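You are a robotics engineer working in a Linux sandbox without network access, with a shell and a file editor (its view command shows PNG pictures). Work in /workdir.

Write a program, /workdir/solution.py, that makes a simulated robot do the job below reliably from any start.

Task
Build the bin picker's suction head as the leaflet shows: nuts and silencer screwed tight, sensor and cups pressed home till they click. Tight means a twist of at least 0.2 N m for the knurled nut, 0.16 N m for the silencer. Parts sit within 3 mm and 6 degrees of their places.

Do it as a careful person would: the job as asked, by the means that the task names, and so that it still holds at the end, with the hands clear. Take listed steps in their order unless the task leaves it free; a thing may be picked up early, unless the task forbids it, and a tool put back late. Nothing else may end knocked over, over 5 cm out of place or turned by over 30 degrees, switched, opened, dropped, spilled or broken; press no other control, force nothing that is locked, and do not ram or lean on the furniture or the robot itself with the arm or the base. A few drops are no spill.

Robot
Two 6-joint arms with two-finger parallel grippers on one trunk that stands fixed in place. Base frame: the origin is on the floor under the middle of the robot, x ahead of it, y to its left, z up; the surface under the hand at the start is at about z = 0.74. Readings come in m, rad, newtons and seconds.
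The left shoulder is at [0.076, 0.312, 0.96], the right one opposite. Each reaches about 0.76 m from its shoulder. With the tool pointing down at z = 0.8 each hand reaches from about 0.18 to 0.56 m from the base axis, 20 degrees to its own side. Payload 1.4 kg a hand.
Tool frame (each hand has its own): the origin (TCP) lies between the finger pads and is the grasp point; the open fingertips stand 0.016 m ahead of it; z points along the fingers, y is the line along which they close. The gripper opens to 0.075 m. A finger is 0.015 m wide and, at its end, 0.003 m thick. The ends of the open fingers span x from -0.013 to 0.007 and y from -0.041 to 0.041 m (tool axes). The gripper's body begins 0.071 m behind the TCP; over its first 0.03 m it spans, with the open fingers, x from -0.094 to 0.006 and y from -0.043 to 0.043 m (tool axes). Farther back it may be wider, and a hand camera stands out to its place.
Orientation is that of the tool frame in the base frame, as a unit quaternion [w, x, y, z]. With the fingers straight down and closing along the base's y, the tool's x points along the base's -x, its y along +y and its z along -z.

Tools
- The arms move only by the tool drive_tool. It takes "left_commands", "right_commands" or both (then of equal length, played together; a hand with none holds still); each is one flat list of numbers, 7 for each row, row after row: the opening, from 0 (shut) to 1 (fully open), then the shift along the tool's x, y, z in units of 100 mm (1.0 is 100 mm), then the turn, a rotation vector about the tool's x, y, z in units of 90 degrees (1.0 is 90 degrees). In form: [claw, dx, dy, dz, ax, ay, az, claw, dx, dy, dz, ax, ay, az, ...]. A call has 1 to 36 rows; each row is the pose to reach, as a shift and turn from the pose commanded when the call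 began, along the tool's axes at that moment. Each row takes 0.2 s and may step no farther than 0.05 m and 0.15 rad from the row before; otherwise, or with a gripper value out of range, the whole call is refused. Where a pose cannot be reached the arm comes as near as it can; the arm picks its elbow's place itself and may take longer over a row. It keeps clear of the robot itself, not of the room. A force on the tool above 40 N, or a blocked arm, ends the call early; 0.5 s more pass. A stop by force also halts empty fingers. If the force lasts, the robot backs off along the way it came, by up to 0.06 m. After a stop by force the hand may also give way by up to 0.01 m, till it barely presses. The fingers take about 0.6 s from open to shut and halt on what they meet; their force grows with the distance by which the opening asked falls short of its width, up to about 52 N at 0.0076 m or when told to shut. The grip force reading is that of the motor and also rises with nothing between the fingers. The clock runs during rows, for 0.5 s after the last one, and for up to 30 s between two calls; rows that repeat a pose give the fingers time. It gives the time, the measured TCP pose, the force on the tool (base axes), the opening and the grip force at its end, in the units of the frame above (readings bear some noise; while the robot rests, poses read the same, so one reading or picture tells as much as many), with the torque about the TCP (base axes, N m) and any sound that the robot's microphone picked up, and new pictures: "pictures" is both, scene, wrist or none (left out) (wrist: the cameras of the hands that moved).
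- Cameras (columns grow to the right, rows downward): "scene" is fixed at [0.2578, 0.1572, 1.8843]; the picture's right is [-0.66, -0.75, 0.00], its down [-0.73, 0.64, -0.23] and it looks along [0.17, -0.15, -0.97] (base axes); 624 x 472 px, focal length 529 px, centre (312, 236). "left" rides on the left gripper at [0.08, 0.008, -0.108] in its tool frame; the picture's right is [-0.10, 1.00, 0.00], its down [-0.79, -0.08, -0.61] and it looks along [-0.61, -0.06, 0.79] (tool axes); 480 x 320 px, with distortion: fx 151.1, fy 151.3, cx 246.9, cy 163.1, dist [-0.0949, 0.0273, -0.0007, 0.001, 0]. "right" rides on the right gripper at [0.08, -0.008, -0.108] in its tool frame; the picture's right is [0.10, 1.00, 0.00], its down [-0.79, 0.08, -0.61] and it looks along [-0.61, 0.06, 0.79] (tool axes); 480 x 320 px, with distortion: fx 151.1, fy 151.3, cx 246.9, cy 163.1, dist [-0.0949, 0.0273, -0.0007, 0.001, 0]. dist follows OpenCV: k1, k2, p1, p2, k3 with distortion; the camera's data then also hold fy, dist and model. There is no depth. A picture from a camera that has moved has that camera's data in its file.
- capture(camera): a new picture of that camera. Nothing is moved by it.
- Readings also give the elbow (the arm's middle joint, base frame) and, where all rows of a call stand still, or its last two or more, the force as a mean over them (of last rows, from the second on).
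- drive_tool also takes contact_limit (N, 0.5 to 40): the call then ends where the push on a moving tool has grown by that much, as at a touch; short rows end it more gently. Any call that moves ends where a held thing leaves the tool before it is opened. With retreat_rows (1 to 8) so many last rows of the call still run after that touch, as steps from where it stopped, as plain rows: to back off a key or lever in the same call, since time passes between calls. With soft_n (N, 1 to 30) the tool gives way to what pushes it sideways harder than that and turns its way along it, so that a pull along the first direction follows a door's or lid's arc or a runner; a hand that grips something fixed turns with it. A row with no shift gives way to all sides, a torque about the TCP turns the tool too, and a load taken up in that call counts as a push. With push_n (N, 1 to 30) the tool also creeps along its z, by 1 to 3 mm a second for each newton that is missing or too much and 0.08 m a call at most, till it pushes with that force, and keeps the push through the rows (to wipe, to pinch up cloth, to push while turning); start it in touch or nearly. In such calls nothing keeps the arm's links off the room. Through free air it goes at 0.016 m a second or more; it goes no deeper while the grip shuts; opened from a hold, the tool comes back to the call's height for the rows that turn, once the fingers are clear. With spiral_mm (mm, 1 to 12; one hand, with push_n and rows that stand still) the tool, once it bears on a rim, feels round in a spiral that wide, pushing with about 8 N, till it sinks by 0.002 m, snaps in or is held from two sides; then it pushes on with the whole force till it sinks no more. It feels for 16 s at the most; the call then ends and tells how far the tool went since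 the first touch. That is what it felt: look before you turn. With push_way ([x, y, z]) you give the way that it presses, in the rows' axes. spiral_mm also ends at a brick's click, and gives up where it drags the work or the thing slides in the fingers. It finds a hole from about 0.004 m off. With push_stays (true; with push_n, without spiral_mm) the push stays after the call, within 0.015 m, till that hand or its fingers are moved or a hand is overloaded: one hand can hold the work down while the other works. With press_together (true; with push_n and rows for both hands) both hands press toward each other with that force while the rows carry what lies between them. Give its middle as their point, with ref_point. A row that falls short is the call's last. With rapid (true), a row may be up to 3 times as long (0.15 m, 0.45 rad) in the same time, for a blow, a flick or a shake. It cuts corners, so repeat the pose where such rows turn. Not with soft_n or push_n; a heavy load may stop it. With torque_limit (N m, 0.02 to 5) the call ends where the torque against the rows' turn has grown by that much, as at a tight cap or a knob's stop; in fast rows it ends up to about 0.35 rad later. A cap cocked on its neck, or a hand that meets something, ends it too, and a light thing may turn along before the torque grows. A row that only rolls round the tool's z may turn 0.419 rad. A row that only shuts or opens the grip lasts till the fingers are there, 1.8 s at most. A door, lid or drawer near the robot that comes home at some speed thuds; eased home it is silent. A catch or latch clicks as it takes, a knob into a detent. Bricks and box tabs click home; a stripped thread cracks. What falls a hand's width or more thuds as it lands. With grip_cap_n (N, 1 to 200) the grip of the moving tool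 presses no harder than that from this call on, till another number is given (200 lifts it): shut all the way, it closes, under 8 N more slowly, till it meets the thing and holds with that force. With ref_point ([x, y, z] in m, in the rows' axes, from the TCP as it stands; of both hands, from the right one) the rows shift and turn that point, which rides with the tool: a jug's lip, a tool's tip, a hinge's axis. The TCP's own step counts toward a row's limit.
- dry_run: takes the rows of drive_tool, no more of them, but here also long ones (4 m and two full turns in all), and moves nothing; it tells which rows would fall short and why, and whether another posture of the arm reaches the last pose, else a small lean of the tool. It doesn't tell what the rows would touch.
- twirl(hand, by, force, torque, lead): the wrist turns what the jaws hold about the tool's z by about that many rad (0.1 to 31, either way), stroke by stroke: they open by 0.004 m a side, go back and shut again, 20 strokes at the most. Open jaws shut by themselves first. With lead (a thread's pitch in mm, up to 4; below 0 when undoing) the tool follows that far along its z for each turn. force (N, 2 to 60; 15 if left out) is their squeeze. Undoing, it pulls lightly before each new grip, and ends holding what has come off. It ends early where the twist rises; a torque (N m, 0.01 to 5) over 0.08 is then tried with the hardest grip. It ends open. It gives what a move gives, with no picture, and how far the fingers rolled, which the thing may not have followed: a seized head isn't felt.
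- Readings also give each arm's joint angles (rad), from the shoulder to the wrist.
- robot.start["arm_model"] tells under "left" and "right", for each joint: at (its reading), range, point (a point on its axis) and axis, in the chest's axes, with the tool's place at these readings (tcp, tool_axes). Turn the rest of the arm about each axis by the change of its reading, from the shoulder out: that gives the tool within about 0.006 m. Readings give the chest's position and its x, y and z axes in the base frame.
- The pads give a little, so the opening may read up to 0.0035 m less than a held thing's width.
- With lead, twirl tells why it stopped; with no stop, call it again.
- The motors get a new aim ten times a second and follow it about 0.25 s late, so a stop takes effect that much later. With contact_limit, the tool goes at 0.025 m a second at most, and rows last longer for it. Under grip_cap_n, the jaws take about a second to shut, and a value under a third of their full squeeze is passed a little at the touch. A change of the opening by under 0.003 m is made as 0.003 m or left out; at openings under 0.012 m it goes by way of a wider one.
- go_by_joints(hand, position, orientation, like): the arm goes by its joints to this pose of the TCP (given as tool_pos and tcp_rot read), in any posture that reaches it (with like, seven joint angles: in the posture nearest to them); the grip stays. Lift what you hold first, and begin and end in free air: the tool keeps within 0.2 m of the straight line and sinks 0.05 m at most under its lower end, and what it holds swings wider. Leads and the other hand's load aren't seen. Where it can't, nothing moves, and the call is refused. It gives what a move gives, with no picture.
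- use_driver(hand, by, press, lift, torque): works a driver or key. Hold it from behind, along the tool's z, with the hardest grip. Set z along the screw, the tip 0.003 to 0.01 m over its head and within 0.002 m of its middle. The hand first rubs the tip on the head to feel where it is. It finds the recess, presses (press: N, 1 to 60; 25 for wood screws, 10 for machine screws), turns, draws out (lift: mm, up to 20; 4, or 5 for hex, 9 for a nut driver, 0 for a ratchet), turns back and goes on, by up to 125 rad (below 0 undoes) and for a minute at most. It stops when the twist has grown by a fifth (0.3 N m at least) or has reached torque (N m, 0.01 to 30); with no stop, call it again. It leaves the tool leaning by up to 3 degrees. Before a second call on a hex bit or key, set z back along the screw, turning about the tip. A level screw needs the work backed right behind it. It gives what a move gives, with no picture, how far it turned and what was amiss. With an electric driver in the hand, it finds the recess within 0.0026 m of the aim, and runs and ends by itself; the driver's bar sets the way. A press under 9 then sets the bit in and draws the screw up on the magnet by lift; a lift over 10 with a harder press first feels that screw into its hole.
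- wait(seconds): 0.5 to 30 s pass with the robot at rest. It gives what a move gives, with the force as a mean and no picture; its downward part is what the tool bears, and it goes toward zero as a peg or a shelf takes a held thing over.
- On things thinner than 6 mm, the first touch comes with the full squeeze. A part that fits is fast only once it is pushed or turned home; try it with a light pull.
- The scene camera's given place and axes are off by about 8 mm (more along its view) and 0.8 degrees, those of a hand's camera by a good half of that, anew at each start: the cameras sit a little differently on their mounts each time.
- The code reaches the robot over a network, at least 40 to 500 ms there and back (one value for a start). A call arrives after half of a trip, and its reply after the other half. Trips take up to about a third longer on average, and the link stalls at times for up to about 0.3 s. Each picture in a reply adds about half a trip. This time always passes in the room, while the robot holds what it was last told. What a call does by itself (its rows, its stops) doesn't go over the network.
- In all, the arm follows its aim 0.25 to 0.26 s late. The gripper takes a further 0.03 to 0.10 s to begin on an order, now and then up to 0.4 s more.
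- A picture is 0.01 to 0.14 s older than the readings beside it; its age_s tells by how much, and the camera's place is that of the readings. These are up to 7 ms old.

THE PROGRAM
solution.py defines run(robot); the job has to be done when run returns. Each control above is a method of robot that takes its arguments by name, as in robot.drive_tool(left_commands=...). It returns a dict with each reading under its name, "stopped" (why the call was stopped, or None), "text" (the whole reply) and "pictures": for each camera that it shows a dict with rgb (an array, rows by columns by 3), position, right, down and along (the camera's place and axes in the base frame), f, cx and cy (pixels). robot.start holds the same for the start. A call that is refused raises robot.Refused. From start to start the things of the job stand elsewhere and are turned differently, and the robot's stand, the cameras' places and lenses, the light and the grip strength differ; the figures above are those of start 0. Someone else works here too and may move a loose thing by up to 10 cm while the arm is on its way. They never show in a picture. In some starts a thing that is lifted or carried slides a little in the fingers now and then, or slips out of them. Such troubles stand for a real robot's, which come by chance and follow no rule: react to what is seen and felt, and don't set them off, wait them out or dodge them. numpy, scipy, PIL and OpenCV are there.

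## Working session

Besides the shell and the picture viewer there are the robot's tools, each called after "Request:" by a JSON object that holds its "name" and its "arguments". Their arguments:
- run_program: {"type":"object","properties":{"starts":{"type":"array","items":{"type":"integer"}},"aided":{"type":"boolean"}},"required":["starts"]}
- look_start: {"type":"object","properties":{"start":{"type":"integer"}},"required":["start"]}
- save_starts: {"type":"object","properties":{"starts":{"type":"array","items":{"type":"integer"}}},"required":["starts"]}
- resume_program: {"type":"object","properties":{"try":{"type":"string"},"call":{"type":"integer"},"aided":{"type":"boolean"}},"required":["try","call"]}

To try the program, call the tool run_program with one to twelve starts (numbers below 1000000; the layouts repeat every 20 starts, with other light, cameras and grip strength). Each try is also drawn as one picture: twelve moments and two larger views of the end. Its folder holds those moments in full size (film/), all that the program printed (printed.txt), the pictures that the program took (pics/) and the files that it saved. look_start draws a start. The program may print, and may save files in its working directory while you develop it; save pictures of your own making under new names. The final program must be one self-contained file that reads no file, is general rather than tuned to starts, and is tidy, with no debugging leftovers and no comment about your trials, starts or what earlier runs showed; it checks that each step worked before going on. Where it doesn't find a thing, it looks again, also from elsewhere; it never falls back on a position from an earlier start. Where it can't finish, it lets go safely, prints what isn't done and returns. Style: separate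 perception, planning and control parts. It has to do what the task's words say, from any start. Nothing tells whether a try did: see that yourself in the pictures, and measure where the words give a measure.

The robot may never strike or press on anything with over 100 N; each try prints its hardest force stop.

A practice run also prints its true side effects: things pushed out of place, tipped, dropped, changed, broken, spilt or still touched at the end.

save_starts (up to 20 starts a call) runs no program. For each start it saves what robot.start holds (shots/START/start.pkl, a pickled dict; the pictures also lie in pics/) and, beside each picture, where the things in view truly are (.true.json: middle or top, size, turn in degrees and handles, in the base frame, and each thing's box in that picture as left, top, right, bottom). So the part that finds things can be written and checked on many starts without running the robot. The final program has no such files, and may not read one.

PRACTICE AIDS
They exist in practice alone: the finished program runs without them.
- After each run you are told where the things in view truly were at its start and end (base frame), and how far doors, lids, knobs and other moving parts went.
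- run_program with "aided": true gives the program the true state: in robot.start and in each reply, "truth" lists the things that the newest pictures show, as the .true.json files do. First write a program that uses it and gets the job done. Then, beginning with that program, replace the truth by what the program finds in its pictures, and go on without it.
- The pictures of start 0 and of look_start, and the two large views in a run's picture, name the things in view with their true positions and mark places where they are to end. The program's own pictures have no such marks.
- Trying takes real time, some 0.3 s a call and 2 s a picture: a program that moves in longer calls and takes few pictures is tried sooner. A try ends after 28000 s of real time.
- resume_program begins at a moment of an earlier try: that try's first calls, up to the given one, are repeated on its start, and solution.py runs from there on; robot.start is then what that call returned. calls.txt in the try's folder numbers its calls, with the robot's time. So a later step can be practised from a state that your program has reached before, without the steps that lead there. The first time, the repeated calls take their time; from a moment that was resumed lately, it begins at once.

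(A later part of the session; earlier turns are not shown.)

```bash
cd /workdir && cat build.py ed.py dev/devlib.py dev/summ.py && cat src/f_control.py
```

```text
import sys,glob,os
os.chdir('/workdir')
parts=[open(f).read() for f in sorted(glob.glob('src/[a-z]_*.py'))]
core=''.join(parts).rstrip('\n')+'\n'
open('dev/core.py','w').write(core)
tail=''.join('\n\n'+open(f'dev/{t}.py').read() for t in sys.argv[1:])
open('solution.py','w').write(core+tail)
compile(core+tail,'solution.py','exec');print(len(core.splitlines()),'lines',sys.argv[1:])
def sub(f,a,b,n=1):
    p='/workdir/src/'+[x for x in __import__('os').listdir('/workdir/src') if x.startswith(f+'_')][0]
    s=open(p).read();assert s.count(a)>=1,(f,a[:60]);assert n==0 or s.count(a)==n,(f,s.count(a),a[:60]);open(p,'w').write(s.replace(a,b))
def cut(f,a,b):
    p='/workdir/src/'+[x for x in __import__('os').listdir('/workdir/src') if x.startswith(f+'_')][0]
    s=open(p).read();i=s.index(a);j=s.index(b,i) if b else len(s);open(p,'w').write(s[:i]+s[j:]);return s[i:j]
def put(f,a,b,new):
    p='/workdir/src/'+[x for x in __import__('os').listdir('/workdir/src') if x.startswith(f+'_')][0]
    s=open(p).read();i=s.index(a);j=s.index(b,i) if b else len(s);open(p,'w').write(s[:i]+new+s[j:])
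# ---- dev helpers
import pickle,time,os,sys,traceback,builtins,types
np.set_printoptions(suppress=True,linewidth=220,formatter={'float':lambda x:f'{x:.1f}'},legacy='1.25')
LOG=[];LOOKS=[];SNAPS={};DEV=open('dev.txt','w',buffering=1)
def dev(*a): builtins.print(*a,file=DEV)
def print(*a): dev('!!!!',f'[{ROBOT.n}]',*a);builtins.print(f'[{ROBOT.n}]',*a)
NAMES={'filter cartridge':'filter','ejector nozzle':'nozzle','gasket':'gasket','cup plate':'plate','knurled nut':'nut','silencer':'silencer','proximity sensor':'sensor','large suction cup':'large cup','small suction cup':'small cup'}
class Spy:
    def __init__(s,robot):
        s.r=robot;s.start=robot.start;s.Refused=robot.Refused;s.n=0;s.last=robot.start;s.truth=robot.start.get('truth');s.t0=time.time()
        s.keep('start',{},robot.start)
    job=None
    def keep(s,name,kw,r):
        LOG.append((name,kw,{k:({c:{a:b for a,b in p.items() if a!='rgb'} for c,p in v.items()} if k=='pictures' else v) for k,v in r.items()},time.time()-s.t0))
        for c,p in r.get('pictures',{}).items(): p['call']=s.n;p['cam']=c
    def __getattr__(s,name):
        f=getattr(s.r,name)
        def g(**kw):
            s.n+=1;r=f(**kw);s.last=r;s.keep(name,kw,r)
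            if r.get('truth') and r.get('pictures'): s.truth=r['truth']
            return r
        return g
def true_of(robot,thing):
    ts=[t for t in (robot.truth or []) if NAMES.get(t['name'])==thing.kind]
    if not ts: return None
    c=carry(thing.T,(0,0,thing.height/2))
    try:
        M=robot.job.bench.one('manifold').T;o=np.array([50,-50,0])*(start_no()%20==16)
        Y=pose(np.array([565.5,49.5,740])+o);c=carry(Y@inverse(M),c)
    except Exception: pass
    t=min(ts,key=lambda t:norm(np.array(t['centre'])*1e3-c))
    return np.array(t['centre'])*1e3,c,t
def tell(robot,hand,tag,thing=None,goal=None):
    s=f'[{robot.n}] {hand.side[0]} {tag} w={hand.width:.1f} F={hand.force} Mz={hand.moment[2]:.2f}'
    if goal is not None:
        d=difference(hand.true,goal);s+=f' off={d[:3]} {d[3:]/DEG}'
    if thing is not None and hand.picture is not None:
        r=true_of(robot,thing)
        if r: s+=f' TRUE={r[0].round().astype(int)} {r[2]["tilt"]}/{r[2]["yaw"]:.0f} e-t={r[1]-r[0]}'
    if robot.last.get('stopped'): s+=' STOP '+str(robot.last['stopped'])
    dev(s)
def state(self,hand):
    return dict(call=hand.picture['call'],side=hand.side,pred=hand.true,read=hand.read,lag=hand.lag,mount=hand.mount,gain=hand.gain,width=hand.width,grip=hand.grip,
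             load=self.things.index(hand.load) if hand.load in self.things else None,things=[(t.kind,t.T,t.fitted) for t in self.things])
_look=Bench.look
def look(self,hand,loose=None):
    pred=hand.true;rec=state(self,hand);rec['loose']={self.things.index(t):d for t,d in (loose or {}).items()};LOOKS.append(rec)
    r=_look(self,hand,loose);rec['true']=hand.true;rec['after']=[t.T for t in self.things]
    fx=max((q for t,q in r.items() if t.kind in FIXTURES),default=-1)
    tell(hand.robot,hand,getattr(hand,'who','')+f' q={fx:.2f} sur={difference(hand.true,pred)[:3]} '+' '.join(f'{t.kind}:{r.get(t,-1):.2f}' for t in loose or {}),hand.load or next(iter(loose or {}),None),getattr(hand,'goal',None))
    return r
Bench.look=look
def save(): pickle.dump((LOG,LOOKS),open('log.pkl','wb'));pickle.dump(SNAPS,open('snaps.pkl','wb'))
_follow=Hand.follow
def follow(self,legs,picture=False,**o):
    try: return _follow(self,legs,picture,**o)
    finally:
        self.goal=next((l.goal for l in legs[::-1] if l.goal is not None),None);self.who=sys._getframe(1).f_code.co_name
        if self.who=='travel': self.who=sys._getframe(2).f_code.co_name
        if not picture or self.reply['stopped'] or self.emptied: tell(self.robot,self,self.who,None,self.goal)
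        snd=[l for l in self.reply['text'].splitlines() if not l.startswith(('left_','right_','chest','time_s','right joints','left joints','stops so far'))]
        if snd: dev('      TEXT',snd)
Hand.follow=follow
_m=types.ModuleType('core');sys.modules['core']=_m
for _n,_c in list(globals().items()):
    if isinstance(_c,type) and _c.__module__==__name__: _c.__module__='core';setattr(_m,_n,_c)
Hand.__getstate__=lambda h:{k:v for k,v in h.__dict__.items() if k not in('robot','reply','picture')}
Job.__getstate__=lambda h:{k:v for k,v in h.__dict__.items() if k not in('robot',)}
Bench.__getstate__=lambda h:dict(h.__dict__,last_view=None)
_names={id(v):k for k,v in MODELS.items()}
Thing.__getstate__=lambda t:dict(t.__dict__,shapes=_names.get(id(t.shapes),t.shapes))
def _ss(t,d): t.__dict__.update(d);t.shapes=MODELS[d['shapes']] if isinstance(d['shapes'],str) else d['shapes']
Thing.__setstate__=_ss
def mark(name):
    dev(f'######## {name} call {ROBOT.n} t={ROBOT.last["time_s"]:.0f} cpu={time.process_time():.0f} real={time.time()-ROBOT.t0:.0f}');SNAPS[ROBOT.n]=pickle.dumps(ROBOT.job)
def restore(robot,run,call):
    job=pickle.loads(pickle.load(open(f'/workdir/runs/{run}/snaps.pkl','rb'))[call]);robot.n=call;LOG[0][1]['n0']=call
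    for p in robot.start.get('pictures',{}).values(): p['call']=call
    for h in job.hands: h.robot=robot;h.reply=robot.start;h.picture=robot.start.get('pictures',{}).get(h.side)
    job.robot=robot;robot.job=job
    return job
def start_no(): return int(os.getcwd().split('start')[-1].split('_')[0])
_init=Job.__init__
RESUME=None
def init(self,robot):
    if RESUME: self.__dict__.update(restore(robot,*RESUME).__dict__)
    else: _init(self,robot)
    robot.job=self
Job.__init__=init
_run=run
def run(robot):
    global ROBOT
    ROBOT=robot=Spy(robot)
    try: globals().get('exp',_run)(robot)
    except Exception: traceback.print_exc(file=sys.stdout);traceback.print_exc(file=DEV)
    finally: mark('end');save()
_lwl=Job.look_with_load
def lwl(self,hand):
    g=hand.grip;q=_lwl(self,hand);d=difference(hand.true@hand.grip,hand.true@g)
    r=true_of(hand.robot,hand.load);LOOKS[-1]['grip2']=hand.grip
    dev(f'      load q={q:.2f} moved={d[:3]} {d[3:]/DEG} foot={hand.load.place} rv={rotvec(hand.load.T[:3,:3])/DEG}',f'e-t={r[1]-r[0]}' if r else '')
    return q
Job.look_with_load=lwl
def _wrap(name,before):
    f=getattr(Job,name)
    def g(self,*a,**k): before(self,*a,**k);return f(self,*a,**k)
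    setattr(Job,name,g)
def desc(w): return f"{w.hand.side[0]} c={w.cost:.1f} ln={np.degrees(np.arccos(-w.grasp[2,2])):.0f} h={yaw_of(w.grasp)/DEG:.0f}>{'' if w.headings is None else np.degrees(w.headings).round().astype(int).tolist()}"
_wrap('fit_part',lambda s,*a:mark(f'fit {a}'))
_wrap('recover',lambda s,*a:mark(f'recover {a}'))
_wrap('pick',lambda s,w,t:dev(f'---- pick {t.kind} {t.place} {desc(w)}'))
_survey=Job.survey
def survey(self):
    _survey(self);dev('SURVEY',self.bench.one('manifold').place,f"{yaw_of(self.bench.one('manifold').T)/DEG:.1f}",*[f'{t.kind}{(r[1]-r[0])[:2]}' for t in self.bench.things for r in [true_of(ROBOT,t)] if r])
Job.survey=survey
import sys,glob,re,pickle
for d in sorted(glob.glob(f'/workdir/runs/{sys.argv[1]}_start*'),key=lambda d:int(d.split('start')[-1])):
    L=open(d+'/dev.txt').read().splitlines();out=[];cur=None;pecks=0
    for l in L:
        if l.startswith('########'):
            if cur and pecks>1: out.append(f'{cur}x{pecks}')
            cur=re.sub(r"[(' )]",'',l[13:].split('call')[0]);pecks=0;last=l
        if re.match(r'\[\d+\] . enter w',l): pecks+=1+(pecks==0)
    print(d.split('/')[-1],last[9:],*out)
    for l in L:
        if l.startswith('!!!!') or ('TEXT' in l and 'snap' not in l) or 'Error' in l: print('    ',l.strip()[:170])
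# ======================================================================================
# Control: one hand, where it truly is, and how it moves
# ======================================================================================

class Leg:
    """A stretch of a move: to a true pose (None stays), pressing with a force, with the jaws at an opening."""

    def __init__(self, goal=None, force=None, opening=None, step=45, turn=0.14, rest=0):
        self.goal, self.force, self.opening = goal, force, opening
        self.step, self.turn, self.rest = step, turn, rest


def turning(place, lean, start, end, force=None):
    """The legs that take the pinching fingers round the vertical through the place, from one heading to another."""
    return [Leg(T, force, turn=0.149) for T in swing(place, lean, start, end)] + [Leg(rest=1)]


class Hand:
    FULL = 75.0     # the jaws' widest opening
    SAG = 9.0       # how far the hand comes to rest below the pose that the robot holds as commanded

    def __init__(self, robot, side):
        self.robot, self.side = robot, side
        self.arm = Arm(robot.start, side)
        self.drift = self.arm.drift
        self.lag = 0.0                      # of the first joint's link behind its motor
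        self.load, self.grip = None, None   # the held thing and its pose in the tool frame
        self.weight, self.held_width, self.clicks = 0.0, 0.0, 0
        self.take(robot.start)
        self.aim, self.opening = self.read, self.width
        self.aim_checks = 0
        self.mount = inverse(self.read) @ picture_pose(self.picture)
        self.gain = 1.0

    def take(self, reply, way=None):
        w, x, y, z = reply[self.side + '_tcp_rot']
        self.read = pose(np.array(reply[self.side + '_tool_pos']) * 1000, Rotation.from_quat([x, y, z, w]).as_matrix())
        if way is not None:
            self.lag = self.lag_after([*way, self.read])
        self.reply, self.picture = reply, reply.get('pictures', {}).get(self.side)
        self.width = reply[self.side + '_width'] * 1000
        self.force = np.array(reply.get(self.side + '_mean force', reply[self.side + '_wrist_force']))
        self.moment = np.array(reply[self.side + '_moment'])
        self.clicks += any(sound in str(reply.get('heard')) for sound in ('snap', 'click'))
        self.put(twisted(self.read, self.drift.offset(self.read, self.lag)))

    def put(self, true):
        self.true = true
        if self.load:
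            self.load.T = true @ self.grip

    def hold(self, thing, grip, weight):
        self.load, self.grip, self.weight, self.held_width = thing, grip, weight, self.width

    def let_go(self):
        self.load, self.weight = None, 0.0

    @property
    def emptied(self):
        return self.load is not None and self.width < 0.55 * self.held_width

    def lag_after(self, readings):
        lag = self.lag
        for step in np.diff([self.arm.azimuth(T) for T in readings]):
            lag = np.clip(lag - step, -Drift.PLAY / 2, Drift.PLAY / 2)
        return lag

    def reading_for(self, goal, way=()):
        """What the motors will read when the hand truly is at the goal."""
        wanted = twisted(goal, difference(self.read, self.true))
        for _ in range(2):
            lag = self.lag_after([self.read, *way, wanted])
            wanted = twisted(wanted, difference(goal, twisted(wanted, self.drift.offset(wanted, lag))))
        return wanted

    def follow(self, legs, picture=False, **options):
        """Runs the legs in one go. Returns the reading that the last leg should end with."""
        aims, openings, way = [self.aim], [self.opening], [self.read]
        for leg in legs:
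            wanted = way[-1] if leg.goal is None else self.reading_for(leg.goal, way[1:])
            point = carry(wanted @ self.grip, (0, 0, 0)) if self.load else carry(wanted, PINCH)
            aim = aims[-1] if leg.goal is None and leg.force is None else self.arm.aim_for(
                wanted, way[-1], UP * self.weight + (0 if leg.force is None else np.array(leg.force)), point)
            rows = between(aims[-1], aim, leg.step, leg.turn) + [aim] * leg.rest
            aims, way = aims + rows, way + [wanted]
            openings += [openings[-1] if leg.opening is None else leg.opening] * len(rows)
        for first in range(1, len(aims), 36):
            rows, last = [], min(first + 36, len(aims))
            for T, opening in zip(aims[first:last], openings[first:last]):
                step = inverse(self.aim) @ T
                rows += [np.clip(opening / self.FULL, 0, 1), *(step[:3, 3] / 100), *(rotvec(step[:3, :3]) / (90 * DEG))]
            reply = self.robot.drive_tool(**{self.side + '_commands': [float(x) for x in rows]},
                                          pictures='wrist' if picture and last == len(aims) else 'none', **options)
            self.aim, self.opening = aims[last - 1], openings[last - 1]
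            self.take(reply, way[:-1])
            short = 'out of reach' in reply['text']
            if short or reply['stopped']:
                self.aim, self.aim_checks = shifted(self.read, -UP * self.SAG * bool(reply['stopped'])), 0
                self.arm.span -= 4 * short
                raise Stopped(f"the {self.side} arm was stopped: {reply['stopped'] or 'out of reach'}")
            if self.emptied:
                raise Trouble(f'the {self.load.kind} has left the {self.side} hand')
        return way[-1]

    def travel(self, legs, picture=False):
        """Follows legs that end in free air, where the reading shows how well the aim is known."""
        wanted = self.follow(legs, picture)
        self.aim_checks += 1
        self.aim = twisted(self.aim, difference(self.read, wanted) * max(1 / (self.aim_checks + 0.3), 0.25))

    def view(self, doubt):
        """The newest picture, with the gripper and its load as what hides things in it."""
        riders = [(gripper_solids(self.width), inverse(self.mount))]
        if self.load:
            riders.append((self.load.shapes, inverse(self.mount) @ self.grip))
        view = View(self.picture, self.true @ self.mount, doubt, self.true[:3, 3], self.gain, riders)
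        view.reading = self.read, self.lag
        return view

    def seen_at(self, view):
        """Learns from one of its views whose pose has been fitted."""
        true = view.T @ inverse(self.mount)
        self.drift.learn(*view.reading, true)
        self.put(true if view.picture is self.picture else twisted(self.read, self.drift.offset(self.read, self.lag)))
```

```bash
cd /workdir && python3 build.py devlib && cat src/d_bench.py src/e_planning.py
```

```text
1543 lines ['devlib']
# ======================================================================================
# Perception: what is known of the bench
# ======================================================================================

# How many of each kind there are and how high over the table they stand, in the order in which they are sought.
KIT = {'manifold': (1, 0), 'gasket': (1, 14), 'plate': (1, 14), 'large cup': (2, 6), 'small cup': (2, 6),
       'rack': (1, 0), 'tray': (1, 0), 'sensor': (1, 4), 'nozzle': (1, 4), 'filter': (4, 4),
       'silencer': (1, 0), 'nut': (2, 0)}
RACKED = ('sensor', 'nozzle', 'filter')


class Bench:
    def __init__(self):
        self.things, self.last_view = [], None

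    def all(self, kind):
        return [thing for thing in self.things if thing.kind == kind]

    def one(self, kind):
        return self.all(kind)[0]

    def others(self, thing):
        return [other for other in self.things if other is not thing]

    def around(self, hand, radius=280):
        return [thing for thing in near(self.things, hand.true[:3, 3], radius) if thing is not hand.load]

    def missing(self):
        return [kind for kind, (count, _) in KIT.items() if len(self.all(kind)) < count]

    def fixture_near(self, place):
        return min((thing for thing in self.things if thing.kind in FIXTURES), key=lambda thing: span_to(thing, place))

    # ---- finding ---------------------------------------------------------------------

    def survey(self, views):
        """Maps the bench afresh from views whose poses are only roughly known. Returns those that could be placed."""
        self.things = []
        if not self.find_manifold(views):
            return []
        placed = [view for view in views if align(view, self.things, {}, (0.1, 0.2, 0))[0] > 0.4]
        for kinds in (('gasket', 'plate'), KIT, KIT):
            self.refine(placed)
            self.seek(placed, kinds)
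        return placed

    def find_manifold(self, views):
        guesses = [(score, view, T) for view in views for score, T in Chart(view).guesses('manifold', TABLE, 1) if score > 0.4]
        if not guesses:
            return False
        best = yaw_of(max(guesses, key=lambda guess: guess[0])[2])
        place = np.median([T[:3, 3] for _, _, T in guesses], axis=0)
        yaw = best + np.median([wrap(2 * (yaw_of(T) - best)) / 2 for _, _, T in guesses])
        ways = [Thing('manifold', pose(place, rot(UP * (yaw + turn)))) for turn in (0, np.pi)]
        qualities = [np.mean([align(view, [thing], {}, (0.1, 0.2))[0] for _, view, _ in guesses]) for thing in ways]
        if max(qualities) > 0.4:
            self.things.append(ways[int(np.argmax(qualities))])
        return bool(self.things)

    def refine(self, views):
        """Fits all cameras and things to all the views at once."""
        if views:
            fit(views, self.things, {thing: (20, 20, 0, 0, 0, 0.1 * thing.long) for thing in self.things}, (3, 2, 1.5, 1.5))

    def seek(self, views, kinds=KIT):
        """Adds the missing things that the views show."""
        kinds = [kind for kind in self.missing() if kind in kinds]
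        bulky = [thing for thing in self.things if thing.kind in ('manifold', 'gasket', 'plate')]
        charts = [Chart(view, bulky) for view in views if kinds]
        for kind in kinds:
            count, floor = KIT[kind]
            if kind in RACKED:
                guesses = [rack.T @ pose((0, y, floor)) for rack in self.all('rack') for y in RACK_SLOTS]
            else:
                guesses = [guess for chart in charts for guess in chart.guesses(kind, TABLE + floor, 2 + 3 * count)]
                guesses = [T for _, T in sorted(guesses, key=lambda guess: -guess[0])]
            for thing in self.confirm(kind, guesses, views):
                if len(self.all(kind)) < count and self.has_room(thing):
                    self.things.append(thing)

    def has_room(self, thing):
        half = HALF_LENGTHS.get(thing.kind, 0)
        inside = [(0, y, z) for y in np.arange(-half, half + 1, 8) for z in (10 if thing.kind in RACKED else 2, thing.height - 1)]
        return gaps(carry(thing.T, inside), near(self.things, thing.place, half + 40)).min() > 0.5

    def confirm(self, kind, guesses, views):
        """The things whose edges the views show at or near the guessed poses, the clearest first."""
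        found, tried = [], []
        for thing in (Thing(kind, T) for T in guesses):
            doubt, reaches = (((15, 15, 0, 0, 0, 0.05), (8, 5, 3, 2, 1.5)) if thing.long else
                              ((1, 1, 0, 0, 0, 0), (2, 1.5)) if kind in RACKED else ((6, 6, 0, 0, 0, 0), (4, 2.5, 1.5)))
            if self.has_room(thing) and all(norm(thing.place - place) > 5 + 10 * thing.long for place in tried):
                tried.append(thing.place)
                support = fit(views, [thing], {thing: doubt}, reaches, near(self.things, thing.place, 200), steady=True)
                tried.append(thing.place)
                found.append((share(support[thing], 150 if thing.long else 35), thing))
        return [thing for shown, thing in sorted(found, key=lambda pair: -pair[0]) if shown > 0.5]

    # ---- tracking --------------------------------------------------------------------

    def look(self, hand, loose=None):
        """Finds from its newest picture where the hand is, measured from the nearest fixture.

        The things in loose (with their doubts) are located afresh. Returns how well each thing showed,
        or nothing if the picture is not recognised.
        """
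        loose = loose or {}
        anchor = self.fixture_near(next((thing.place for thing in loose), hand.true[:3, 3]))
        things = [thing for thing in self.things if thing is anchor or thing in loose or thing in self.around(hand)]
        doubts = {thing: (2, 2, 0, 0, 0, 0.01 * thing.long) for thing in things
                  if thing is not anchor and not (thing.fitted and anchor.kind == 'manifold')} | loose
        view = hand.view((4, 4, 4, 0.02, 0.02, 0.02))
        quality, support, found = align(view, things, doubts, (0, 0.05, 0.12))
        if quality < 0.56:
            return {}
        hand.seen_at(view)
        self.last_view = view
        for thing in loose:
            if share(support[thing]) > 0.4:
                thing.T = found[thing]
        return {thing: share(counts) for thing, counts in support.items()}

    def inspect_load(self, hand, doubt, slide=0.0, reaches=(3, 2, 1.5)):
        """Finds from its newest picture how the load lies in the fingers. Returns how well it showed, and that.

        The doubt is along the hand's heading, along its jaws and upward, about a pose that has slid down by so much.
        """
        frame = inverse(pose(hand.true[:3, 3], rot(UP * yaw_of(hand.true))))
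        load, *others = (Thing(thing.kind, frame @ thing.T) for thing in [hand.load, *self.around(hand)])
        load.T = shifted(load.T, -UP * slide)
        view = View(hand.picture, frame @ hand.true @ hand.mount, gain=hand.gain,
                    riders=[(gripper_solids(hand.width), inverse(hand.mount))])
        support = fit([view], [load], {load: doubt}, reaches, others, carry(inverse(hand.grip), PINCH))
        return share(support[load]), inverse(frame @ hand.true) @ load.T


# ======================================================================================
# Planning: what an arm can reach, and with which attitude the hand is clear of the things
# ======================================================================================

class Arm:
    """The arm's kinematics in its working posture (elbow up)."""
    SHOULDER, UPPER, FORE, BEND, WRIST = 20.0, 263.8, 252.2, 0.2402, 74.0
    WRIST_IN_TOOL = np.array([-44.0, 0.0, -166.3])
    STIFFNESS = np.array([75, 72, 70, 13, 10, 10]) * 1000.0     # N mm per rad
    FRICTION = np.array([2.2, 8, 6, 5, 3.5, 2]) / 1000          # rad by which each joint trails its aim

    def __init__(self, start, side):
        self.base = (np.array(start['chest position']) + np.array(start['arm_model'][side]['point'][0]) * [1, 1, 0]) * 1000
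        self.drift = Drift(self)
        self.span = 513.0       # the farthest from the shoulder that the knuckle may go

    def solve(self, T):
        """The joints' axes, a point on each, and the least angle by which they keep off their limits."""
        wrist, finger = carry(T, self.WRIST_IN_TOOL), T[:3, 2]
        out = (wrist - self.base) * [1, 1, 0]
        out /= norm(out)
        side = np.cross(UP, out)
        forward = np.cross(finger, side)
        forward /= norm(forward)
        shoulder = self.base + self.SHOULDER * out
        knuckle = wrist + self.WRIST * np.cross(forward, side)
        r, z = (knuckle - shoulder) @ out, knuckle[2] - shoulder[2]
        cosine = (r * r + z * z - self.UPPER ** 2 - self.FORE ** 2) / (2 * self.UPPER * self.FORE)
        fold = np.arccos(np.clip(cosine, -1, 1))
        lift = np.arctan2(r, z) - np.arctan2(self.FORE * np.sin(fold), self.UPPER + self.FORE * np.cos(fold))
        elbow = shoulder + self.UPPER * (np.sin(lift) * out + np.cos(lift) * UP)
        pitch = np.pi - np.arctan2(forward[2], forward @ out) - lift - fold - self.BEND
        roll = np.arctan2(T[:3, 1] @ forward, -T[:3, 0] @ forward)
        stretch = (self.span - np.hypot(r, z)) / 65
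        margin = min(stretch, 2.7 - fold, 1.536 - abs(pitch), 2.06 - abs(roll), 2.05 - lift, 1.5 + lift)
        return (np.array([UP, side, side, side, forward, finger]),
                np.array([self.base, shoulder, elbow, knuckle, wrist, wrist]), margin)

    def margin(self, T):
        return self.solve(twisted(T, -self.drift.trend(T)))[2]

    def azimuth(self, T):
        x, y, _ = carry(T, self.WRIST_IN_TOOL) - self.base
        return np.arctan2(y, x)

    def bearing(self, place):
        return np.arctan2(place[1] - self.base[1], place[0] - self.base[0])

    def jacobian(self, T):
        axes, points, _ = self.solve(T)
        return np.r_[np.cross(axes, T[:3, 3] - points).T, axes.T]

    def aim_for(self, T, before, force, point):
        """The aim that brings the soft joints from before to T and makes them exert the force at the point."""
        axes, points, _ = self.solve(T)
        motion = np.linalg.lstsq(self.jacobian(T), difference(T, before), rcond=None)[0]
        angles = (self.FRICTION * np.tanh(motion / self.FRICTION)
                  + (np.cross(point - points, force) * axes).sum(1) / self.STIFFNESS)
        for axis, pivot, angle in zip(axes[::-1], points[::-1], angles[::-1]):
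            T = twisted(T, np.r_[0, 0, 0, axis * angle], pivot)
        return T


class Drift:
    """Learns, from the camera, how far the hand truly lies from where the motors read it.

    A Gaussian process: offsets of the joints, the tool and the bench, sag under the arm's weight and the
    first joint's play, plus what nearby poses and recent looks have in common.
    """
    PLAY = 0.0045
    SPREAD = np.r_[[0.02] * 3, [0.035] * 3, [3.0] * 3, [0.03] * 3, [0.015] * 3, 0.001, [4.0] * 3]
    UNIT = np.r_[[1.0] * 3, [0.004] * 3]

    def __init__(self, arm):
        self.arm, self.looks, self.weights, self.causes = arm, [], np.zeros(0), np.zeros(len(self.SPREAD))

    def describe(self, T, lag):
        _, points, _ = self.arm.solve(T)
        J, frame = self.arm.jacobian(T), np.kron(np.eye(2), T[:3, :3])
        lever = np.linalg.norm((carry(T, (-30, 0, -110)) - points[1:4])[:, :2], axis=1) / 400
        features = np.c_[J, frame, J[:, 1:4] * lever, J[:, 0] * lag / self.PLAY * 2, np.eye(6, 3)]
        features = features * self.SPREAD / self.UNIT[:, None]
        return features, np.r_[T[:3, 3], carry(T, (0, 0, -150)), carry(T, (80, 0, 0))], J[:, 0] * lag

    @staticmethod
    def covariance(a, b, looks_apart):
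        common = 1.5 ** 2 * np.exp(-0.5 * (norm(a[1] - b[1]) / 150) ** 2)
        common += 0.8 ** 2 * np.exp(-norm(a[1] - b[1]) / 60 - looks_apart / 3)
        return a[0] @ b[0].T + common * np.eye(6)

    def learn(self, read, lag, true):
        at = self.describe(read, lag)
        self.looks = self.looks[-39:] + [(at, (difference(true, read) - at[2]) / self.UNIT)]
        K = np.block([[self.covariance(a, b, abs(i - j)) for j, (b, _) in enumerate(self.looks)]
                      for i, (a, _) in enumerate(self.looks)])
        self.weights = np.linalg.solve(K + 0.02 * np.eye(len(K)), np.concatenate([seen for _, seen in self.looks]))
        self.causes = np.vstack([at[0] for at, _ in self.looks]).T @ self.weights

    def trend(self, read):
        """The offset, roughly and quickly."""
        return self.describe(read, 0)[0] @ self.causes * self.UNIT

    def offset(self, read, lag):
        at = self.describe(read, lag)
        if not self.looks:
            return at[2]
        k = np.hstack([self.covariance(at, b, len(self.looks) - 1 - j) for j, (b, _) in enumerate(self.looks)])
        return at[2] + k @ self.weights * self.UNIT


def gaps(points, things):
    """How near the points come to the table and to each solid of the things (negative inside)."""
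    found = [points[:, 2].min() - TABLE]
    for thing in things:
        local = carry(inverse(thing.T), points)
        found += [(local @ shape.planes[:, :3].T + shape.planes[:, 3]).max(1).min()
                  for shape in thing.shapes if shape.planes is not None]
    return np.array(found)


def span_to(thing, place):
    """How far the place is from the thing's middle line, seen from above."""
    x, y, _ = carry(inverse(thing.T), place)
    return np.hypot(x, max(abs(y) - HALF_LENGTHS.get(thing.kind, 0), 0))


def near(things, place, radius):
    return [thing for thing in things if span_to(thing, place) < radius]


PINCH = np.array([1.0, 0.0, 11.0])


def pinching(place, heading, lean):
    """The tool's pose with the middle of the fingertips' pads at the place."""
    axes = tool_axes(heading, lean)
    return pose(place - axes @ PINCH, axes)


def swing(place, lean, start, end):
    """The tool's poses on its way round the vertical through the place, from one heading to another."""
    n = max(int(np.ceil(abs(end - start) / 0.135)), 1)
    return [pinching(place, heading, lean) for heading in np.linspace(start, end, n + 1)[1:]]


def awkwardness(arm, T, points, obstacles, rise=30):
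    """A cost for the hand working at T: near the joints' limits or near the obstacles it is high."""
    margin = min(arm.margin(T), arm.margin(shifted(T, UP * rise)))
    if margin < 0.1:
        return np.inf
    gap = gaps(carry(T, points), obstacles)
    return (40 * max(0.45 - margin, 0) ** 2 + 0.1 * np.sum(np.maximum(6 - gap, 0) ** 2)
            + 20 * np.sum(np.maximum(1 - gap, 0)))


def best_heading(arm, place, lean, opening, obstacles):
    """The cost and the tool's pose of the best way to pinch at the place with this lean."""
    points, obstacles, options = gripper_points(opening), near(obstacles, place, 150), []
    for swing in np.arange(-90, 91, 10) * DEG:
        T = pinching(place, arm.bearing(place) + swing, lean)
        options.append((awkwardness(arm, T, points, obstacles) + 1.5 * swing ** 2, T))
    return min(options, key=lambda option: option[0])


def plan_transfer(arm, source, target, openings, obstacles):
    """The cost, the tool's pose for taking a round thing, and the lean and heading for leaving it upright."""
    options = []
    for lean in np.arange(15, 55, 3) * DEG:
        (a, A), (b, B) = (best_heading(arm, place, lean, opening, obstacles)
                          for place, opening in zip((source, target), openings))
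        options.append((a + b + 4 * lean ** 2, A, lean, [yaw_of(B)]))
    return min(options, key=lambda option: option[0])


def plan_strokes(arm, place, lean, opening, obstacles):
    """The cost, and the first and last heading, of clockwise strokes about the vertical through the place."""
    points, obstacles = gripper_points(opening), near(obstacles, place, 150)
    headings = arm.bearing(place) + np.arange(70, -71, -10) * DEG
    costs = [awkwardness(arm, pinching(place, heading, lean), points, obstacles) for heading in headings]
    return min((max(costs[i:i + n + 1]) + 25 / n + 0.02 * abs(i + n / 2 - 7), headings[i], headings[i + n])
               for n in range(3, 11) for i in range(len(headings) - n))


def plan_screwing(arm, source, target, opening, obstacles):
    """The cost, the tool's pose for taking a round thing, and the lean and headings for screwing it down."""
    options = []
    for lean in np.arange(18, 49, 3) * DEG:
        (a, grasp), (b, *headings) = (plan(arm, place, lean, opening, obstacles)
                                      for plan, place in ((best_heading, source), (plan_strokes, target)))
        options.append((a + b + 4 * lean ** 2, grasp, lean, headings))
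    return min(options, key=lambda option: option[0])


def plan_long_transfer(arm, thing, target, spot, opening, obstacles):
    """The cost and the tool's pose for pinching a long thing lengthwise, with the fingertips' corners at a spot on it."""
    options, points = [], gripper_points(opening)
    for lean in np.arange(20, 61, 2.5) * DEG:
        axes = tool_axes(0, lean)
        relative = pose(spot - axes @ (FINGER_FRONT, 0, 16), axes)
        cost = sum(awkwardness(arm, T @ relative, points, near(obstacles, T[:3, 3], 250), 45) for T in (thing.T, target))
        options.append((cost + 2 * lean ** 2, thing.T @ relative))
    return min(options, key=lambda option: option[0])


def within_reach(arm, T, margin=0.2):
    """T, or the nearest pose to it on the way to the shoulder that the arm reaches."""
    back = arm.base - T[:3, 3]
    for step in range(0, 200, 5):
        trial = shifted(T, back * [1, 1, 0] / norm(back[:2]) * step)
        if arm.margin(trial) > margin:
            return trial
    return T


def route(arm, start, goal, points, obstacles, room=18):
    """Poses that lead up from the start, over the obstacles and down to the goal."""
    way = [start] + between(start, goal, 25, 0.2)
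    height = max(start[2, 3], goal[2, 3])
    if norm(difference(goal, start)[:2]) > 60:
        height = max(height, TABLE + 55 - (points @ start[2, :3]).min())
    while height < 1000 and any(
            gaps(carry(shifted(T, UP * (height - T[2, 3])), points), near(obstacles, T[:3, 3], 220)).min() < room for T in way):
        height += 8
    over = [within_reach(arm, shifted(T, UP * (height - T[2, 3]))) for T in [start] + between(start, goal, 90, 0.28)]
    return over + [goal]


def hand_points(opening, load=None, grip=None):
    """Points on the hand and on the underside of its load, in the tool frame."""
    points = gripper_points(opening)
    if load is None:
        return points
    half = HALF_LENGTHS.get(load.kind)
    foot = ([(x, y, 0) for x in (-28, 0, 28) for y in np.linspace(-half, half, 17)] if half
            else np.r_[circle(8)[0] * 15, [(0, 0, 0)]])
    return np.r_[points, carry(grip, foot)]
```

Request:
{"name": "run_program", "arguments": {"starts": [0,1,6,8,9,12,13,14,16,17], "aided": true}}

```text
start 0: the program ran to its end; ended at 1130 s after 376 calls; force stops 0; side effects: none; picture: runs/024_start0/film.png
truly, at the start (base frame, m): filter cartridge middle [0.476, -0.18, 0.757], turned -90.0 degrees; filter cartridge middle [0.476, -0.264, 0.757], turned -90.0 degrees; filter cartridge middle [0.476, -0.306, 0.757], turned -90.0 degrees; filter cartridge middle [0.476, -0.39, 0.757], turned -90.0 degrees; ejector nozzle middle [0.476, -0.222, 0.764], turned -90.0 degrees; gasket middle [0.581, -0.305, 0.756], turned -90.0 degrees; cup plate middle [0.581, 0.405, 0.769], turned -90.0 degrees; knurled nut middle [0.474, 0.149, 0.748], turned -90.0 degrees; knurled nut middle [0.425, 0.202, 0.748], turned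 -63.0 degrees; silencer middle [0.431, -0.02, 0.758], turned -59.0 degrees; proximity sensor middle [0.476, -0.348, 0.766], turned -90.0 degrees; large suction cup middle [0.476, 0.478, 0.763], turned -90.0 degrees; small suction cup middle [0.476, 0.416, 0.763], turned -90.0 degrees; small suction cup middle [0.476, 0.292, 0.763], turned -90.0 degrees; large suction cup middle [0.476, 0.354, 0.763], turned -90.0 degrees
truly, at the end (base frame, m): gasket middle [0.566, 0.051, 0.806], turned -90.0 degrees; cup plate middle [0.566, 0.051, 0.823], turned -90.0 degrees; knurled nut middle [0.566, -0.054, 0.832], turned -136.0 degrees; knurled nut middle [0.566, 0.154, 0.832], turned -87.0 degrees; silencer middle [0.566, 0.21, 0.822], turned -28.0 degrees; proximity sensor middle [0.566, -0.11, 0.81], turned -62.0 degrees; large suction cup middle [0.566, 0.111, 0.845], turned -154.0 degrees; small suction cup middle [0.566, 0.071, 0.845], turned -141.0 degrees; small suction cup middle [0.566, 0.031, 0.845], turned -117.0 degrees; large suction cup middle [0.566, -0.009, 0.845], turned -150.0 degrees

start 1: the program ran to its end; ended at 1193 s after 394 calls; force stops 0; side effects: none; picture: runs/024_start1/film.png
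truly, at the start (base frame, m): filter cartridge middle [0.476, -0.18, 0.757], turned -90.0 degrees; filter cartridge middle [0.476, -0.264, 0.757], turned -90.0 degrees; filter cartridge middle [0.476, -0.306, 0.757], turned -90.0 degrees; filter cartridge middle [0.476, -0.39, 0.757], turned -90.0 degrees; ejector nozzle middle [0.476, -0.222, 0.764], turned -90.0 degrees; gasket middle [0.581, -0.305, 0.756], turned -90.0 degrees; cup plate middle [0.581, 0.405, 0.769], turned -90.0 degrees; knurled nut middle [0.405, 0.077, 0.748], turned -57.0 degrees; knurled nut middle [0.473, 0.224, 0.748], turned -53.0 degrees; silencer middle [0.372, -0.047, 0.758], turned -90.0 degrees; proximity sensor middle [0.476, -0.348, 0.766], turned -90.0 degrees; large suction cup middle [0.476, 0.478, 0.763], turned -90.0 degrees; small suction cup middle [0.476, 0.416, 0.763], turned -90.0 degrees; small suction cup middle [0.476, 0.292, 0.763], turned -90.0 degrees; large suction cup middle [0.476, 0.354, 0.763], turned -90.0 degrees
truly, at the end (base frame, m): gasket middle [0.566, 0.049, 0.806], turned -90.0 degrees; cup plate middle [0.566, 0.05, 0.823], turned -90.0 degrees; knurled nut middle [0.566, -0.054, 0.832], turned -106.0 degrees; knurled nut middle [0.566, 0.154, 0.832], turned -83.0 degrees; silencer middle [0.566, 0.21, 0.822], turned -52.0 degrees; proximity sensor middle [0.566, -0.11, 0.81], turned -63.0 degrees; large suction cup middle [0.566, 0.11, 0.845], turned -154.0 degrees; small suction cup middle [0.566, 0.07, 0.845], turned -140.0 degrees; small suction cup middle [0.566, 0.03, 0.845], turned -117.0 degrees; large suction cup middle [0.566, -0.01, 0.845], turned -149.0 degrees

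start 6: the program ran to its end; ended at 1383 s after 382 calls; force stops 0; side effects: none; picture: runs/024_start6/film.png
truly, at the start (base frame, m): filter cartridge middle [0.476, -0.18, 0.757], turned -90.0 degrees; filter cartridge middle [0.475, -0.265, 0.757], turned -87.0 degrees; filter cartridge middle [0.476, -0.306, 0.757], turned -90.0 degrees; filter cartridge middle [0.476, -0.39, 0.757], turned -90.0 degrees; ejector nozzle middle [0.476, -0.222, 0.764], turned -90.0 degrees; gasket middle [0.581, -0.305, 0.756], turned -90.0 degrees; cup plate middle [0.581, 0.405, 0.769], turned -90.0 degrees; knurled nut middle [0.451, 0.041, 0.748], turned -56.0 degrees; knurled nut middle [0.5, 0.148, 0.748], turned -81.0 degrees; silencer middle [0.347, 0.009, 0.758], turned -109.0 degrees; proximity sensor middle [0.476, -0.348, 0.766], turned -90.0 degrees; large suction cup middle [0.476, 0.478, 0.763], turned -90.0 degrees; small suction cup middle [0.476, 0.416, 0.763], turned -90.0 degrees; small suction cup middle [0.476, 0.292, 0.763], turned -90.0 degrees; large suction cup middle [0.476, 0.354, 0.763], turned -90.0 degrees
truly, at the end (base frame, m): gasket middle [0.565, 0.051, 0.806], turned -90.0 degrees; cup plate middle [0.565, 0.049, 0.823], turned -90.0 degrees; knurled nut middle [0.566, -0.054, 0.832], turned -98.0 degrees; knurled nut middle [0.566, 0.154, 0.832], turned -103.0 degrees; silencer middle [0.566, 0.21, 0.822], turned -74.0 degrees; proximity sensor middle [0.566, -0.11, 0.81], turned -62.0 degrees; large suction cup middle [0.565, 0.109, 0.845], turned -154.0 degrees; small suction cup middle [0.565, 0.069, 0.845], turned -140.0 degrees; small suction cup middle [0.565, 0.029, 0.845], turned -116.0 degrees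; large suction cup middle [0.565, -0.011, 0.845], turned -149.0 degrees
[340] Trying again, as the small cup is not where it was.
[345] Trying again, as the small cup is not where it was.
[350] Trying again, as the small cup is not where it was.

start 8: the program ran to its end; ended at 1159 s after 384 calls; force stops 0; side effects: none; picture: runs/024_start8/film.png
truly, at the start (base frame, m): filter cartridge middle [0.476, -0.18, 0.757], turned -90.0 degrees; filter cartridge middle [0.476, -0.264, 0.757], turned -90.0 degrees; filter cartridge middle [0.476, -0.306, 0.757], turned -90.0 degrees; filter cartridge middle [0.476, -0.39, 0.757], turned -90.0 degrees; ejector nozzle middle [0.476, -0.222, 0.764], turned -90.0 degrees; gasket middle [0.585, -0.306, 0.756], turned -90.0 degrees; cup plate middle [0.581, 0.405, 0.769], turned -90.0 degrees; knurled nut middle [0.395, 0.089, 0.748], turned -62.0 degrees; knurled nut middle [0.477, 0.095, 0.748], turned -121.0 degrees; silencer middle [0.419, -0.017, 0.758], turned -109.0 degrees; proximity sensor middle [0.476, -0.348, 0.766], turned -90.0 degrees; large suction cup middle [0.476, 0.478, 0.763], turned -90.0 degrees; small suction cup middle [0.476, 0.416, 0.763], turned -90.0 degrees; small suction cup middle [0.476, 0.292, 0.763], turned -90.0 degrees; large suction cup middle [0.476, 0.354, 0.763], turned -90.0 degrees
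truly, at the end (base frame, m): gasket middle [0.565, 0.049, 0.806], turned -90.0 degrees; cup plate middle [0.565, 0.051, 0.823], turned -90.0 degrees; knurled nut middle [0.566, -0.054, 0.832], turned -103.0 degrees; knurled nut middle [0.566, 0.154, 0.832], turned -136.0 degrees; silencer middle [0.566, 0.21, 0.822], turned -78.0 degrees; proximity sensor middle [0.566, -0.11, 0.81], turned -63.0 degrees; large suction cup middle [0.565, 0.111, 0.845], turned -164.0 degrees; small suction cup middle [0.565, 0.071, 0.845], turned -140.0 degrees; small suction cup middle [0.565, 0.031, 0.845], turned -117.0 degrees; large suction cup middle [0.565, -0.009, 0.845], turned -149.0 degrees
[173] Trying again, as the right arm was stopped: stopped in row 8 (right hand): the held thing left the tool; the commanded pose is now the measured one.

start 9: the program ran to its end; ended at 1220 s after 399 calls; force stops 0; side effects: none; picture: runs/024_start9/film.png
truly, at the start (base frame, m): filter cartridge middle [0.476, -0.18, 0.757], turned -90.0 degrees; filter cartridge middle [0.476, -0.264, 0.757], turned -90.0 degrees; filter cartridge middle [0.476, -0.306, 0.757], turned -90.0 degrees; filter cartridge middle [0.476, -0.39, 0.757], turned -90.0 degrees; ejector nozzle middle [0.476, -0.222, 0.764], turned -90.0 degrees; gasket middle [0.581, -0.305, 0.756], turned -90.0 degrees; cup plate middle [0.581, 0.405, 0.769], turned -90.0 degrees; knurled nut middle [0.493, 0.021, 0.748], turned -53.0 degrees; knurled nut middle [0.51, 0.213, 0.748], turned -99.0 degrees; silencer middle [0.383, -0.015, 0.758], turned -112.0 degrees; proximity sensor middle [0.476, -0.348, 0.766], turned -90.0 degrees; large suction cup middle [0.476, 0.478, 0.763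], turned -90.0 degrees; small suction cup middle [0.476, 0.416, 0.763], turned -90.0 degrees; small suction cup middle [0.476, 0.292, 0.763], turned -90.0 degrees; large suction cup middle [0.476, 0.354, 0.763], turned -90.0 degrees
truly, at the end (base frame, m): gasket middle [0.566, 0.05, 0.806], turned -90.0 degrees; cup plate middle [0.566, 0.05, 0.823], turned -90.0 degrees; knurled nut middle [0.566, -0.054, 0.832], turned -77.0 degrees; knurled nut middle [0.566, 0.154, 0.832], turned -127.0 degrees; silencer middle [0.566, 0.21, 0.822], turned -78.0 degrees; proximity sensor middle [0.566, -0.11, 0.81], turned -63.0 degrees; large suction cup middle [0.566, 0.11, 0.845], turned -155.0 degrees; small suction cup middle [0.566, 0.07, 0.845], turned -142.0 degrees; small suction cup middle [0.566, 0.03, 0.845], turned -117.0 degrees; large suction cup middle [0.566, -0.01, 0.845], turned -149.0 degrees

start 12: the program ran to its end; ended at 1125 s after 386 calls; force stops 0; side effects: none; picture: runs/024_start12/film.png
truly, at the start (base frame, m): filter cartridge middle [0.476, -0.18, 0.757], turned -90.0 degrees; filter cartridge middle [0.476, -0.264, 0.757], turned -90.0 degrees; filter cartridge middle [0.476, -0.306, 0.757], turned -90.0 degrees; filter cartridge middle [0.476, -0.39, 0.757], turned -90.0 degrees; ejector nozzle middle [0.476, -0.222, 0.764], turned -90.0 degrees; gasket middle [0.581, -0.305, 0.756], turned -90.0 degrees; cup plate middle [0.581, 0.405, 0.769], turned -90.0 degrees; knurled nut middle [0.448, 0.015, 0.748], turned -95.0 degrees; knurled nut middle [0.496, 0.087, 0.748], turned -124.0 degrees; silencer middle [0.372, -0.026, 0.758], turned -105.0 degrees; proximity sensor middle [0.476, -0.348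, 0.766], turned -90.0 degrees; large suction cup middle [0.476, 0.478, 0.763], turned -90.0 degrees; small suction cup middle [0.476, 0.416, 0.763], turned -90.0 degrees; small suction cup middle [0.476, 0.292, 0.763], turned -90.0 degrees; large suction cup middle [0.476, 0.354, 0.763], turned -90.0 degrees
truly, at the end (base frame, m): gasket middle [0.566, 0.05, 0.806], turned -90.0 degrees; cup plate middle [0.565, 0.051, 0.823], turned -90.0 degrees; knurled nut middle [0.566, -0.054, 0.832], turned -134.0 degrees; knurled nut middle [0.566, 0.154, 0.832], turned -157.0 degrees; silencer middle [0.566, 0.21, 0.822], turned -69.0 degrees; proximity sensor middle [0.566, -0.11, 0.81], turned -63.0 degrees; large suction cup middle [0.565, 0.111, 0.845], turned -154.0 degrees; small suction cup middle [0.565, 0.071, 0.845], turned -141.0 degrees; small suction cup middle [0.565, 0.031, 0.845], turned -117.0 degrees; large suction cup middle [0.565, -0.009, 0.845], turned -149.0 degrees

start 13: the program ran to its end; ended at 1268 s after 373 calls; force stops 0; side effects: none; picture: runs/024_start13/film.png
truly, at the start (base frame, m): filter cartridge middle [0.476, -0.18, 0.757], turned -90.0 degrees; filter cartridge middle [0.476, -0.264, 0.757], turned -90.0 degrees; filter cartridge middle [0.476, -0.306, 0.757], turned -90.0 degrees; filter cartridge middle [0.476, -0.39, 0.757], turned -90.0 degrees; ejector nozzle middle [0.476, -0.222, 0.764], turned -90.0 degrees; gasket middle [0.581, -0.305, 0.756], turned -90.0 degrees; cup plate middle [0.581, 0.405, 0.769], turned -90.0 degrees; knurled nut middle [0.452, 0.097, 0.748], turned -59.0 degrees; knurled nut middle [0.456, 0.222, 0.748], turned -84.0 degrees; silencer middle [0.486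, -0.025, 0.758], turned -120.0 degrees; proximity sensor middle [0.476, -0.348, 0.766], turned -90.0 degrees; large suction cup middle [0.476, 0.478, 0.763], turned -90.0 degrees; small suction cup middle [0.476, 0.416, 0.763], turned -90.0 degrees; small suction cup middle [0.476, 0.292, 0.763], turned -90.0 degrees; large suction cup middle [0.476, 0.354, 0.763], turned -90.0 degrees
truly, at the end (base frame, m): gasket middle [0.565, 0.05, 0.806], turned -90.0 degrees; cup plate middle [0.565, 0.05, 0.823], turned -90.0 degrees; knurled nut middle [0.566, -0.054, 0.832], turned -104.0 degrees; knurled nut middle [0.566, 0.154, 0.832], turned -111.0 degrees; silencer middle [0.566, 0.21, 0.822], turned -93.0 degrees; proximity sensor middle [0.566, -0.11, 0.81], turned -63.0 degrees; large suction cup middle [0.565, 0.11, 0.845], turned -154.0 degrees; small suction cup middle [0.565, 0.07, 0.845], turned -140.0 degrees; small suction cup middle [0.566, 0.03, 0.845], turned -117.0 degrees; large suction cup middle [0.566, -0.01, 0.845], turned -150.0 degrees

start 14: the program ran to its end; ended at 1304 s after 397 calls; force stops 0; side effects: none; picture: runs/024_start14/film.png
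truly, at the start (base frame, m): filter cartridge middle [0.476, -0.18, 0.757], turned -90.0 degrees; filter cartridge middle [0.476, -0.264, 0.757], turned -90.0 degrees; filter cartridge middle [0.476, -0.306, 0.757], turned -90.0 degrees; filter cartridge middle [0.476, -0.39, 0.757], turned -90.0 degrees; ejector nozzle middle [0.476, -0.222, 0.764], turned -90.0 degrees; gasket middle [0.581, -0.305, 0.756], turned -90.0 degrees; cup plate middle [0.581, 0.405, 0.769], turned -90.0 degrees; knurled nut middle [0.482, 0.136, 0.748], turned -57.0 degrees; knurled nut middle [0.464, 0.083, 0.748], turned -113.0 degrees; silencer middle [0.503, -0.116, 0.758], turned -115.0 degrees; proximity sensor middle [0.476, -0.348, 0.766], turned -90.0 degrees; large suction cup middle [0.476, 0.478, 0.763], turned -90.0 degrees; small suction cup middle [0.476, 0.416, 0.763], turned -90.0 degrees; small suction cup middle [0.476, 0.292, 0.763], turned -90.0 degrees; large suction cup middle [0.476, 0.354, 0.763], turned -90.0 degrees
truly, at the end (base frame, m): gasket middle [0.565, 0.051, 0.806], turned -90.0 degrees; cup plate middle [0.567, 0.049, 0.823], turned -90.0 degrees; knurled nut middle [0.566, 0.154, 0.832], turned -73.0 degrees; knurled nut middle [0.566, -0.054, 0.832], turned -154.0 degrees; silencer middle [0.566, 0.21, 0.822], turned -81.0 degrees; proximity sensor middle [0.566, -0.11, 0.81], turned -62.0 degrees; large suction cup middle [0.567, 0.109, 0.845], turned -154.0 degrees; small suction cup middle [0.567, 0.069, 0.845], turned -140.0 degrees; small suction cup middle [0.567, 0.029, 0.845], turned -118.0 degrees; large suction cup middle [0.566, -0.011, 0.845], turned -151.0 degrees
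[359] Trying again, as the small cup is not where it was.

start 16: the program ran to its end; ended at 1431 s after 430 calls; force stops 0; side effects: none; picture: runs/024_start16/film.png
truly, at the start (base frame, m): filter cartridge middle [0.526, -0.23, 0.757], turned -90.0 degrees; filter cartridge middle [0.526, -0.314, 0.757], turned -90.0 degrees; filter cartridge middle [0.526, -0.356, 0.757], turned -90.0 degrees; filter cartridge middle [0.526, -0.44, 0.757], turned -90.0 degrees; ejector nozzle middle [0.526, -0.272, 0.764], turned -90.0 degrees; gasket middle [0.631, -0.355, 0.756], turned -90.0 degrees; cup plate middle [0.631, 0.355, 0.769], turned -90.0 degrees; knurled nut middle [0.477, 0.108, 0.748], turned -96.0 degrees; knurled nut middle [0.497, 0.057, 0.748], turned -103.0 degrees; silencer middle [0.57, -0.175, 0.758], turned -108.0 degrees; proximity sensor middle [0.526, -0.398, 0.766], turned -90.0 degrees; large suction cup middle [0.526, 0.428, 0.763], turned -90.0 degrees; small suction cup middle [0.526, 0.366, 0.763], turned -90.0 degrees; small suction cup middle [0.526, 0.242, 0.763], turned -90.0 degrees; large suction cup middle [0.526, 0.304, 0.763], turned -90.0 degrees
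truly, at the end (base frame, m): gasket middle [0.616, -0.001, 0.806], turned -90.0 degrees; cup plate middle [0.617, 0.0, 0.823], turned -90.0 degrees; knurled nut middle [0.616, 0.104, 0.832], turned -114.0 degrees; knurled nut middle [0.616, -0.104, 0.832], turned -149.0 degrees; silencer middle [0.616, 0.16, 0.822], turned -56.0 degrees; proximity sensor middle [0.616, -0.16, 0.81], turned -64.0 degrees; large suction cup middle [0.617, 0.06, 0.845], turned -149.0 degrees; small suction cup middle [0.617, 0.02, 0.845], turned -138.0 degrees; small suction cup middle [0.617, -0.02, 0.845], turned -114.0 degrees; large suction cup middle [0.617, -0.06, 0.845], turned -144.0 degrees
[375] Trying again, as the small cup is not where it was.

start 17: the program ran to its end; ended at 1230 s after 422 calls; force stops 0; side effects: none; picture: runs/024_start17/film.png
truly, at the start (base frame, m): filter cartridge middle [0.476, -0.18, 0.757], turned -90.0 degrees; filter cartridge middle [0.476, -0.264, 0.757], turned -90.0 degrees; filter cartridge middle [0.476, -0.306, 0.757], turned -90.0 degrees; filter cartridge middle [0.477, -0.391, 0.757], turned -88.0 degrees; ejector nozzle middle [0.476, -0.222, 0.764], turned -90.0 degrees; gasket middle [0.581, -0.305, 0.756], turned -90.0 degrees; cup plate middle [0.581, 0.405, 0.769], turned -90.0 degrees; knurled nut middle [0.424, 0.041, 0.748], turned -118.0 degrees; knurled nut middle [0.394, 0.109, 0.748], turned -112.0 degrees; silencer middle [0.51, -0.121, 0.758], turned -65.0 degrees; proximity sensor middle [0.476, -0.348, 0.766], turned -90.0 degrees; large suction cup middle [0.476, 0.478, 0.763], turned -90.0 degrees; small suction cup middle [0.476, 0.416, 0.763], turned -90.0 degrees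; small suction cup middle [0.476, 0.292, 0.763], turned -90.0 degrees; large suction cup middle [0.476, 0.354, 0.763], turned -90.0 degrees
truly, at the end (base frame, m): gasket middle [0.565, 0.05, 0.806], turned -90.0 degrees; cup plate middle [0.567, 0.05, 0.823], turned -90.0 degrees; knurled nut middle [0.566, -0.054, 0.832], turned -162.0 degrees; knurled nut middle [0.566, 0.154, 0.832], turned -97.0 degrees; silencer middle [0.566, 0.21, 0.822], turned -42.0 degrees; proximity sensor middle [0.566, -0.11, 0.81], turned -60.0 degrees; large suction cup middle [0.566, 0.11, 0.845], turned -154.0 degrees; small suction cup middle [0.567, 0.07, 0.845], turned -140.0 degrees; small suction cup middle [0.567, 0.03, 0.845], turned -116.0 degrees; large suction cup middle [0.567, -0.01, 0.845], turned -149.0 degrees
[79] Trying again, as the left arm was stopped: stopped in row 9 (left hand): the held thing left the tool; the commanded pose is now the measured one.
```

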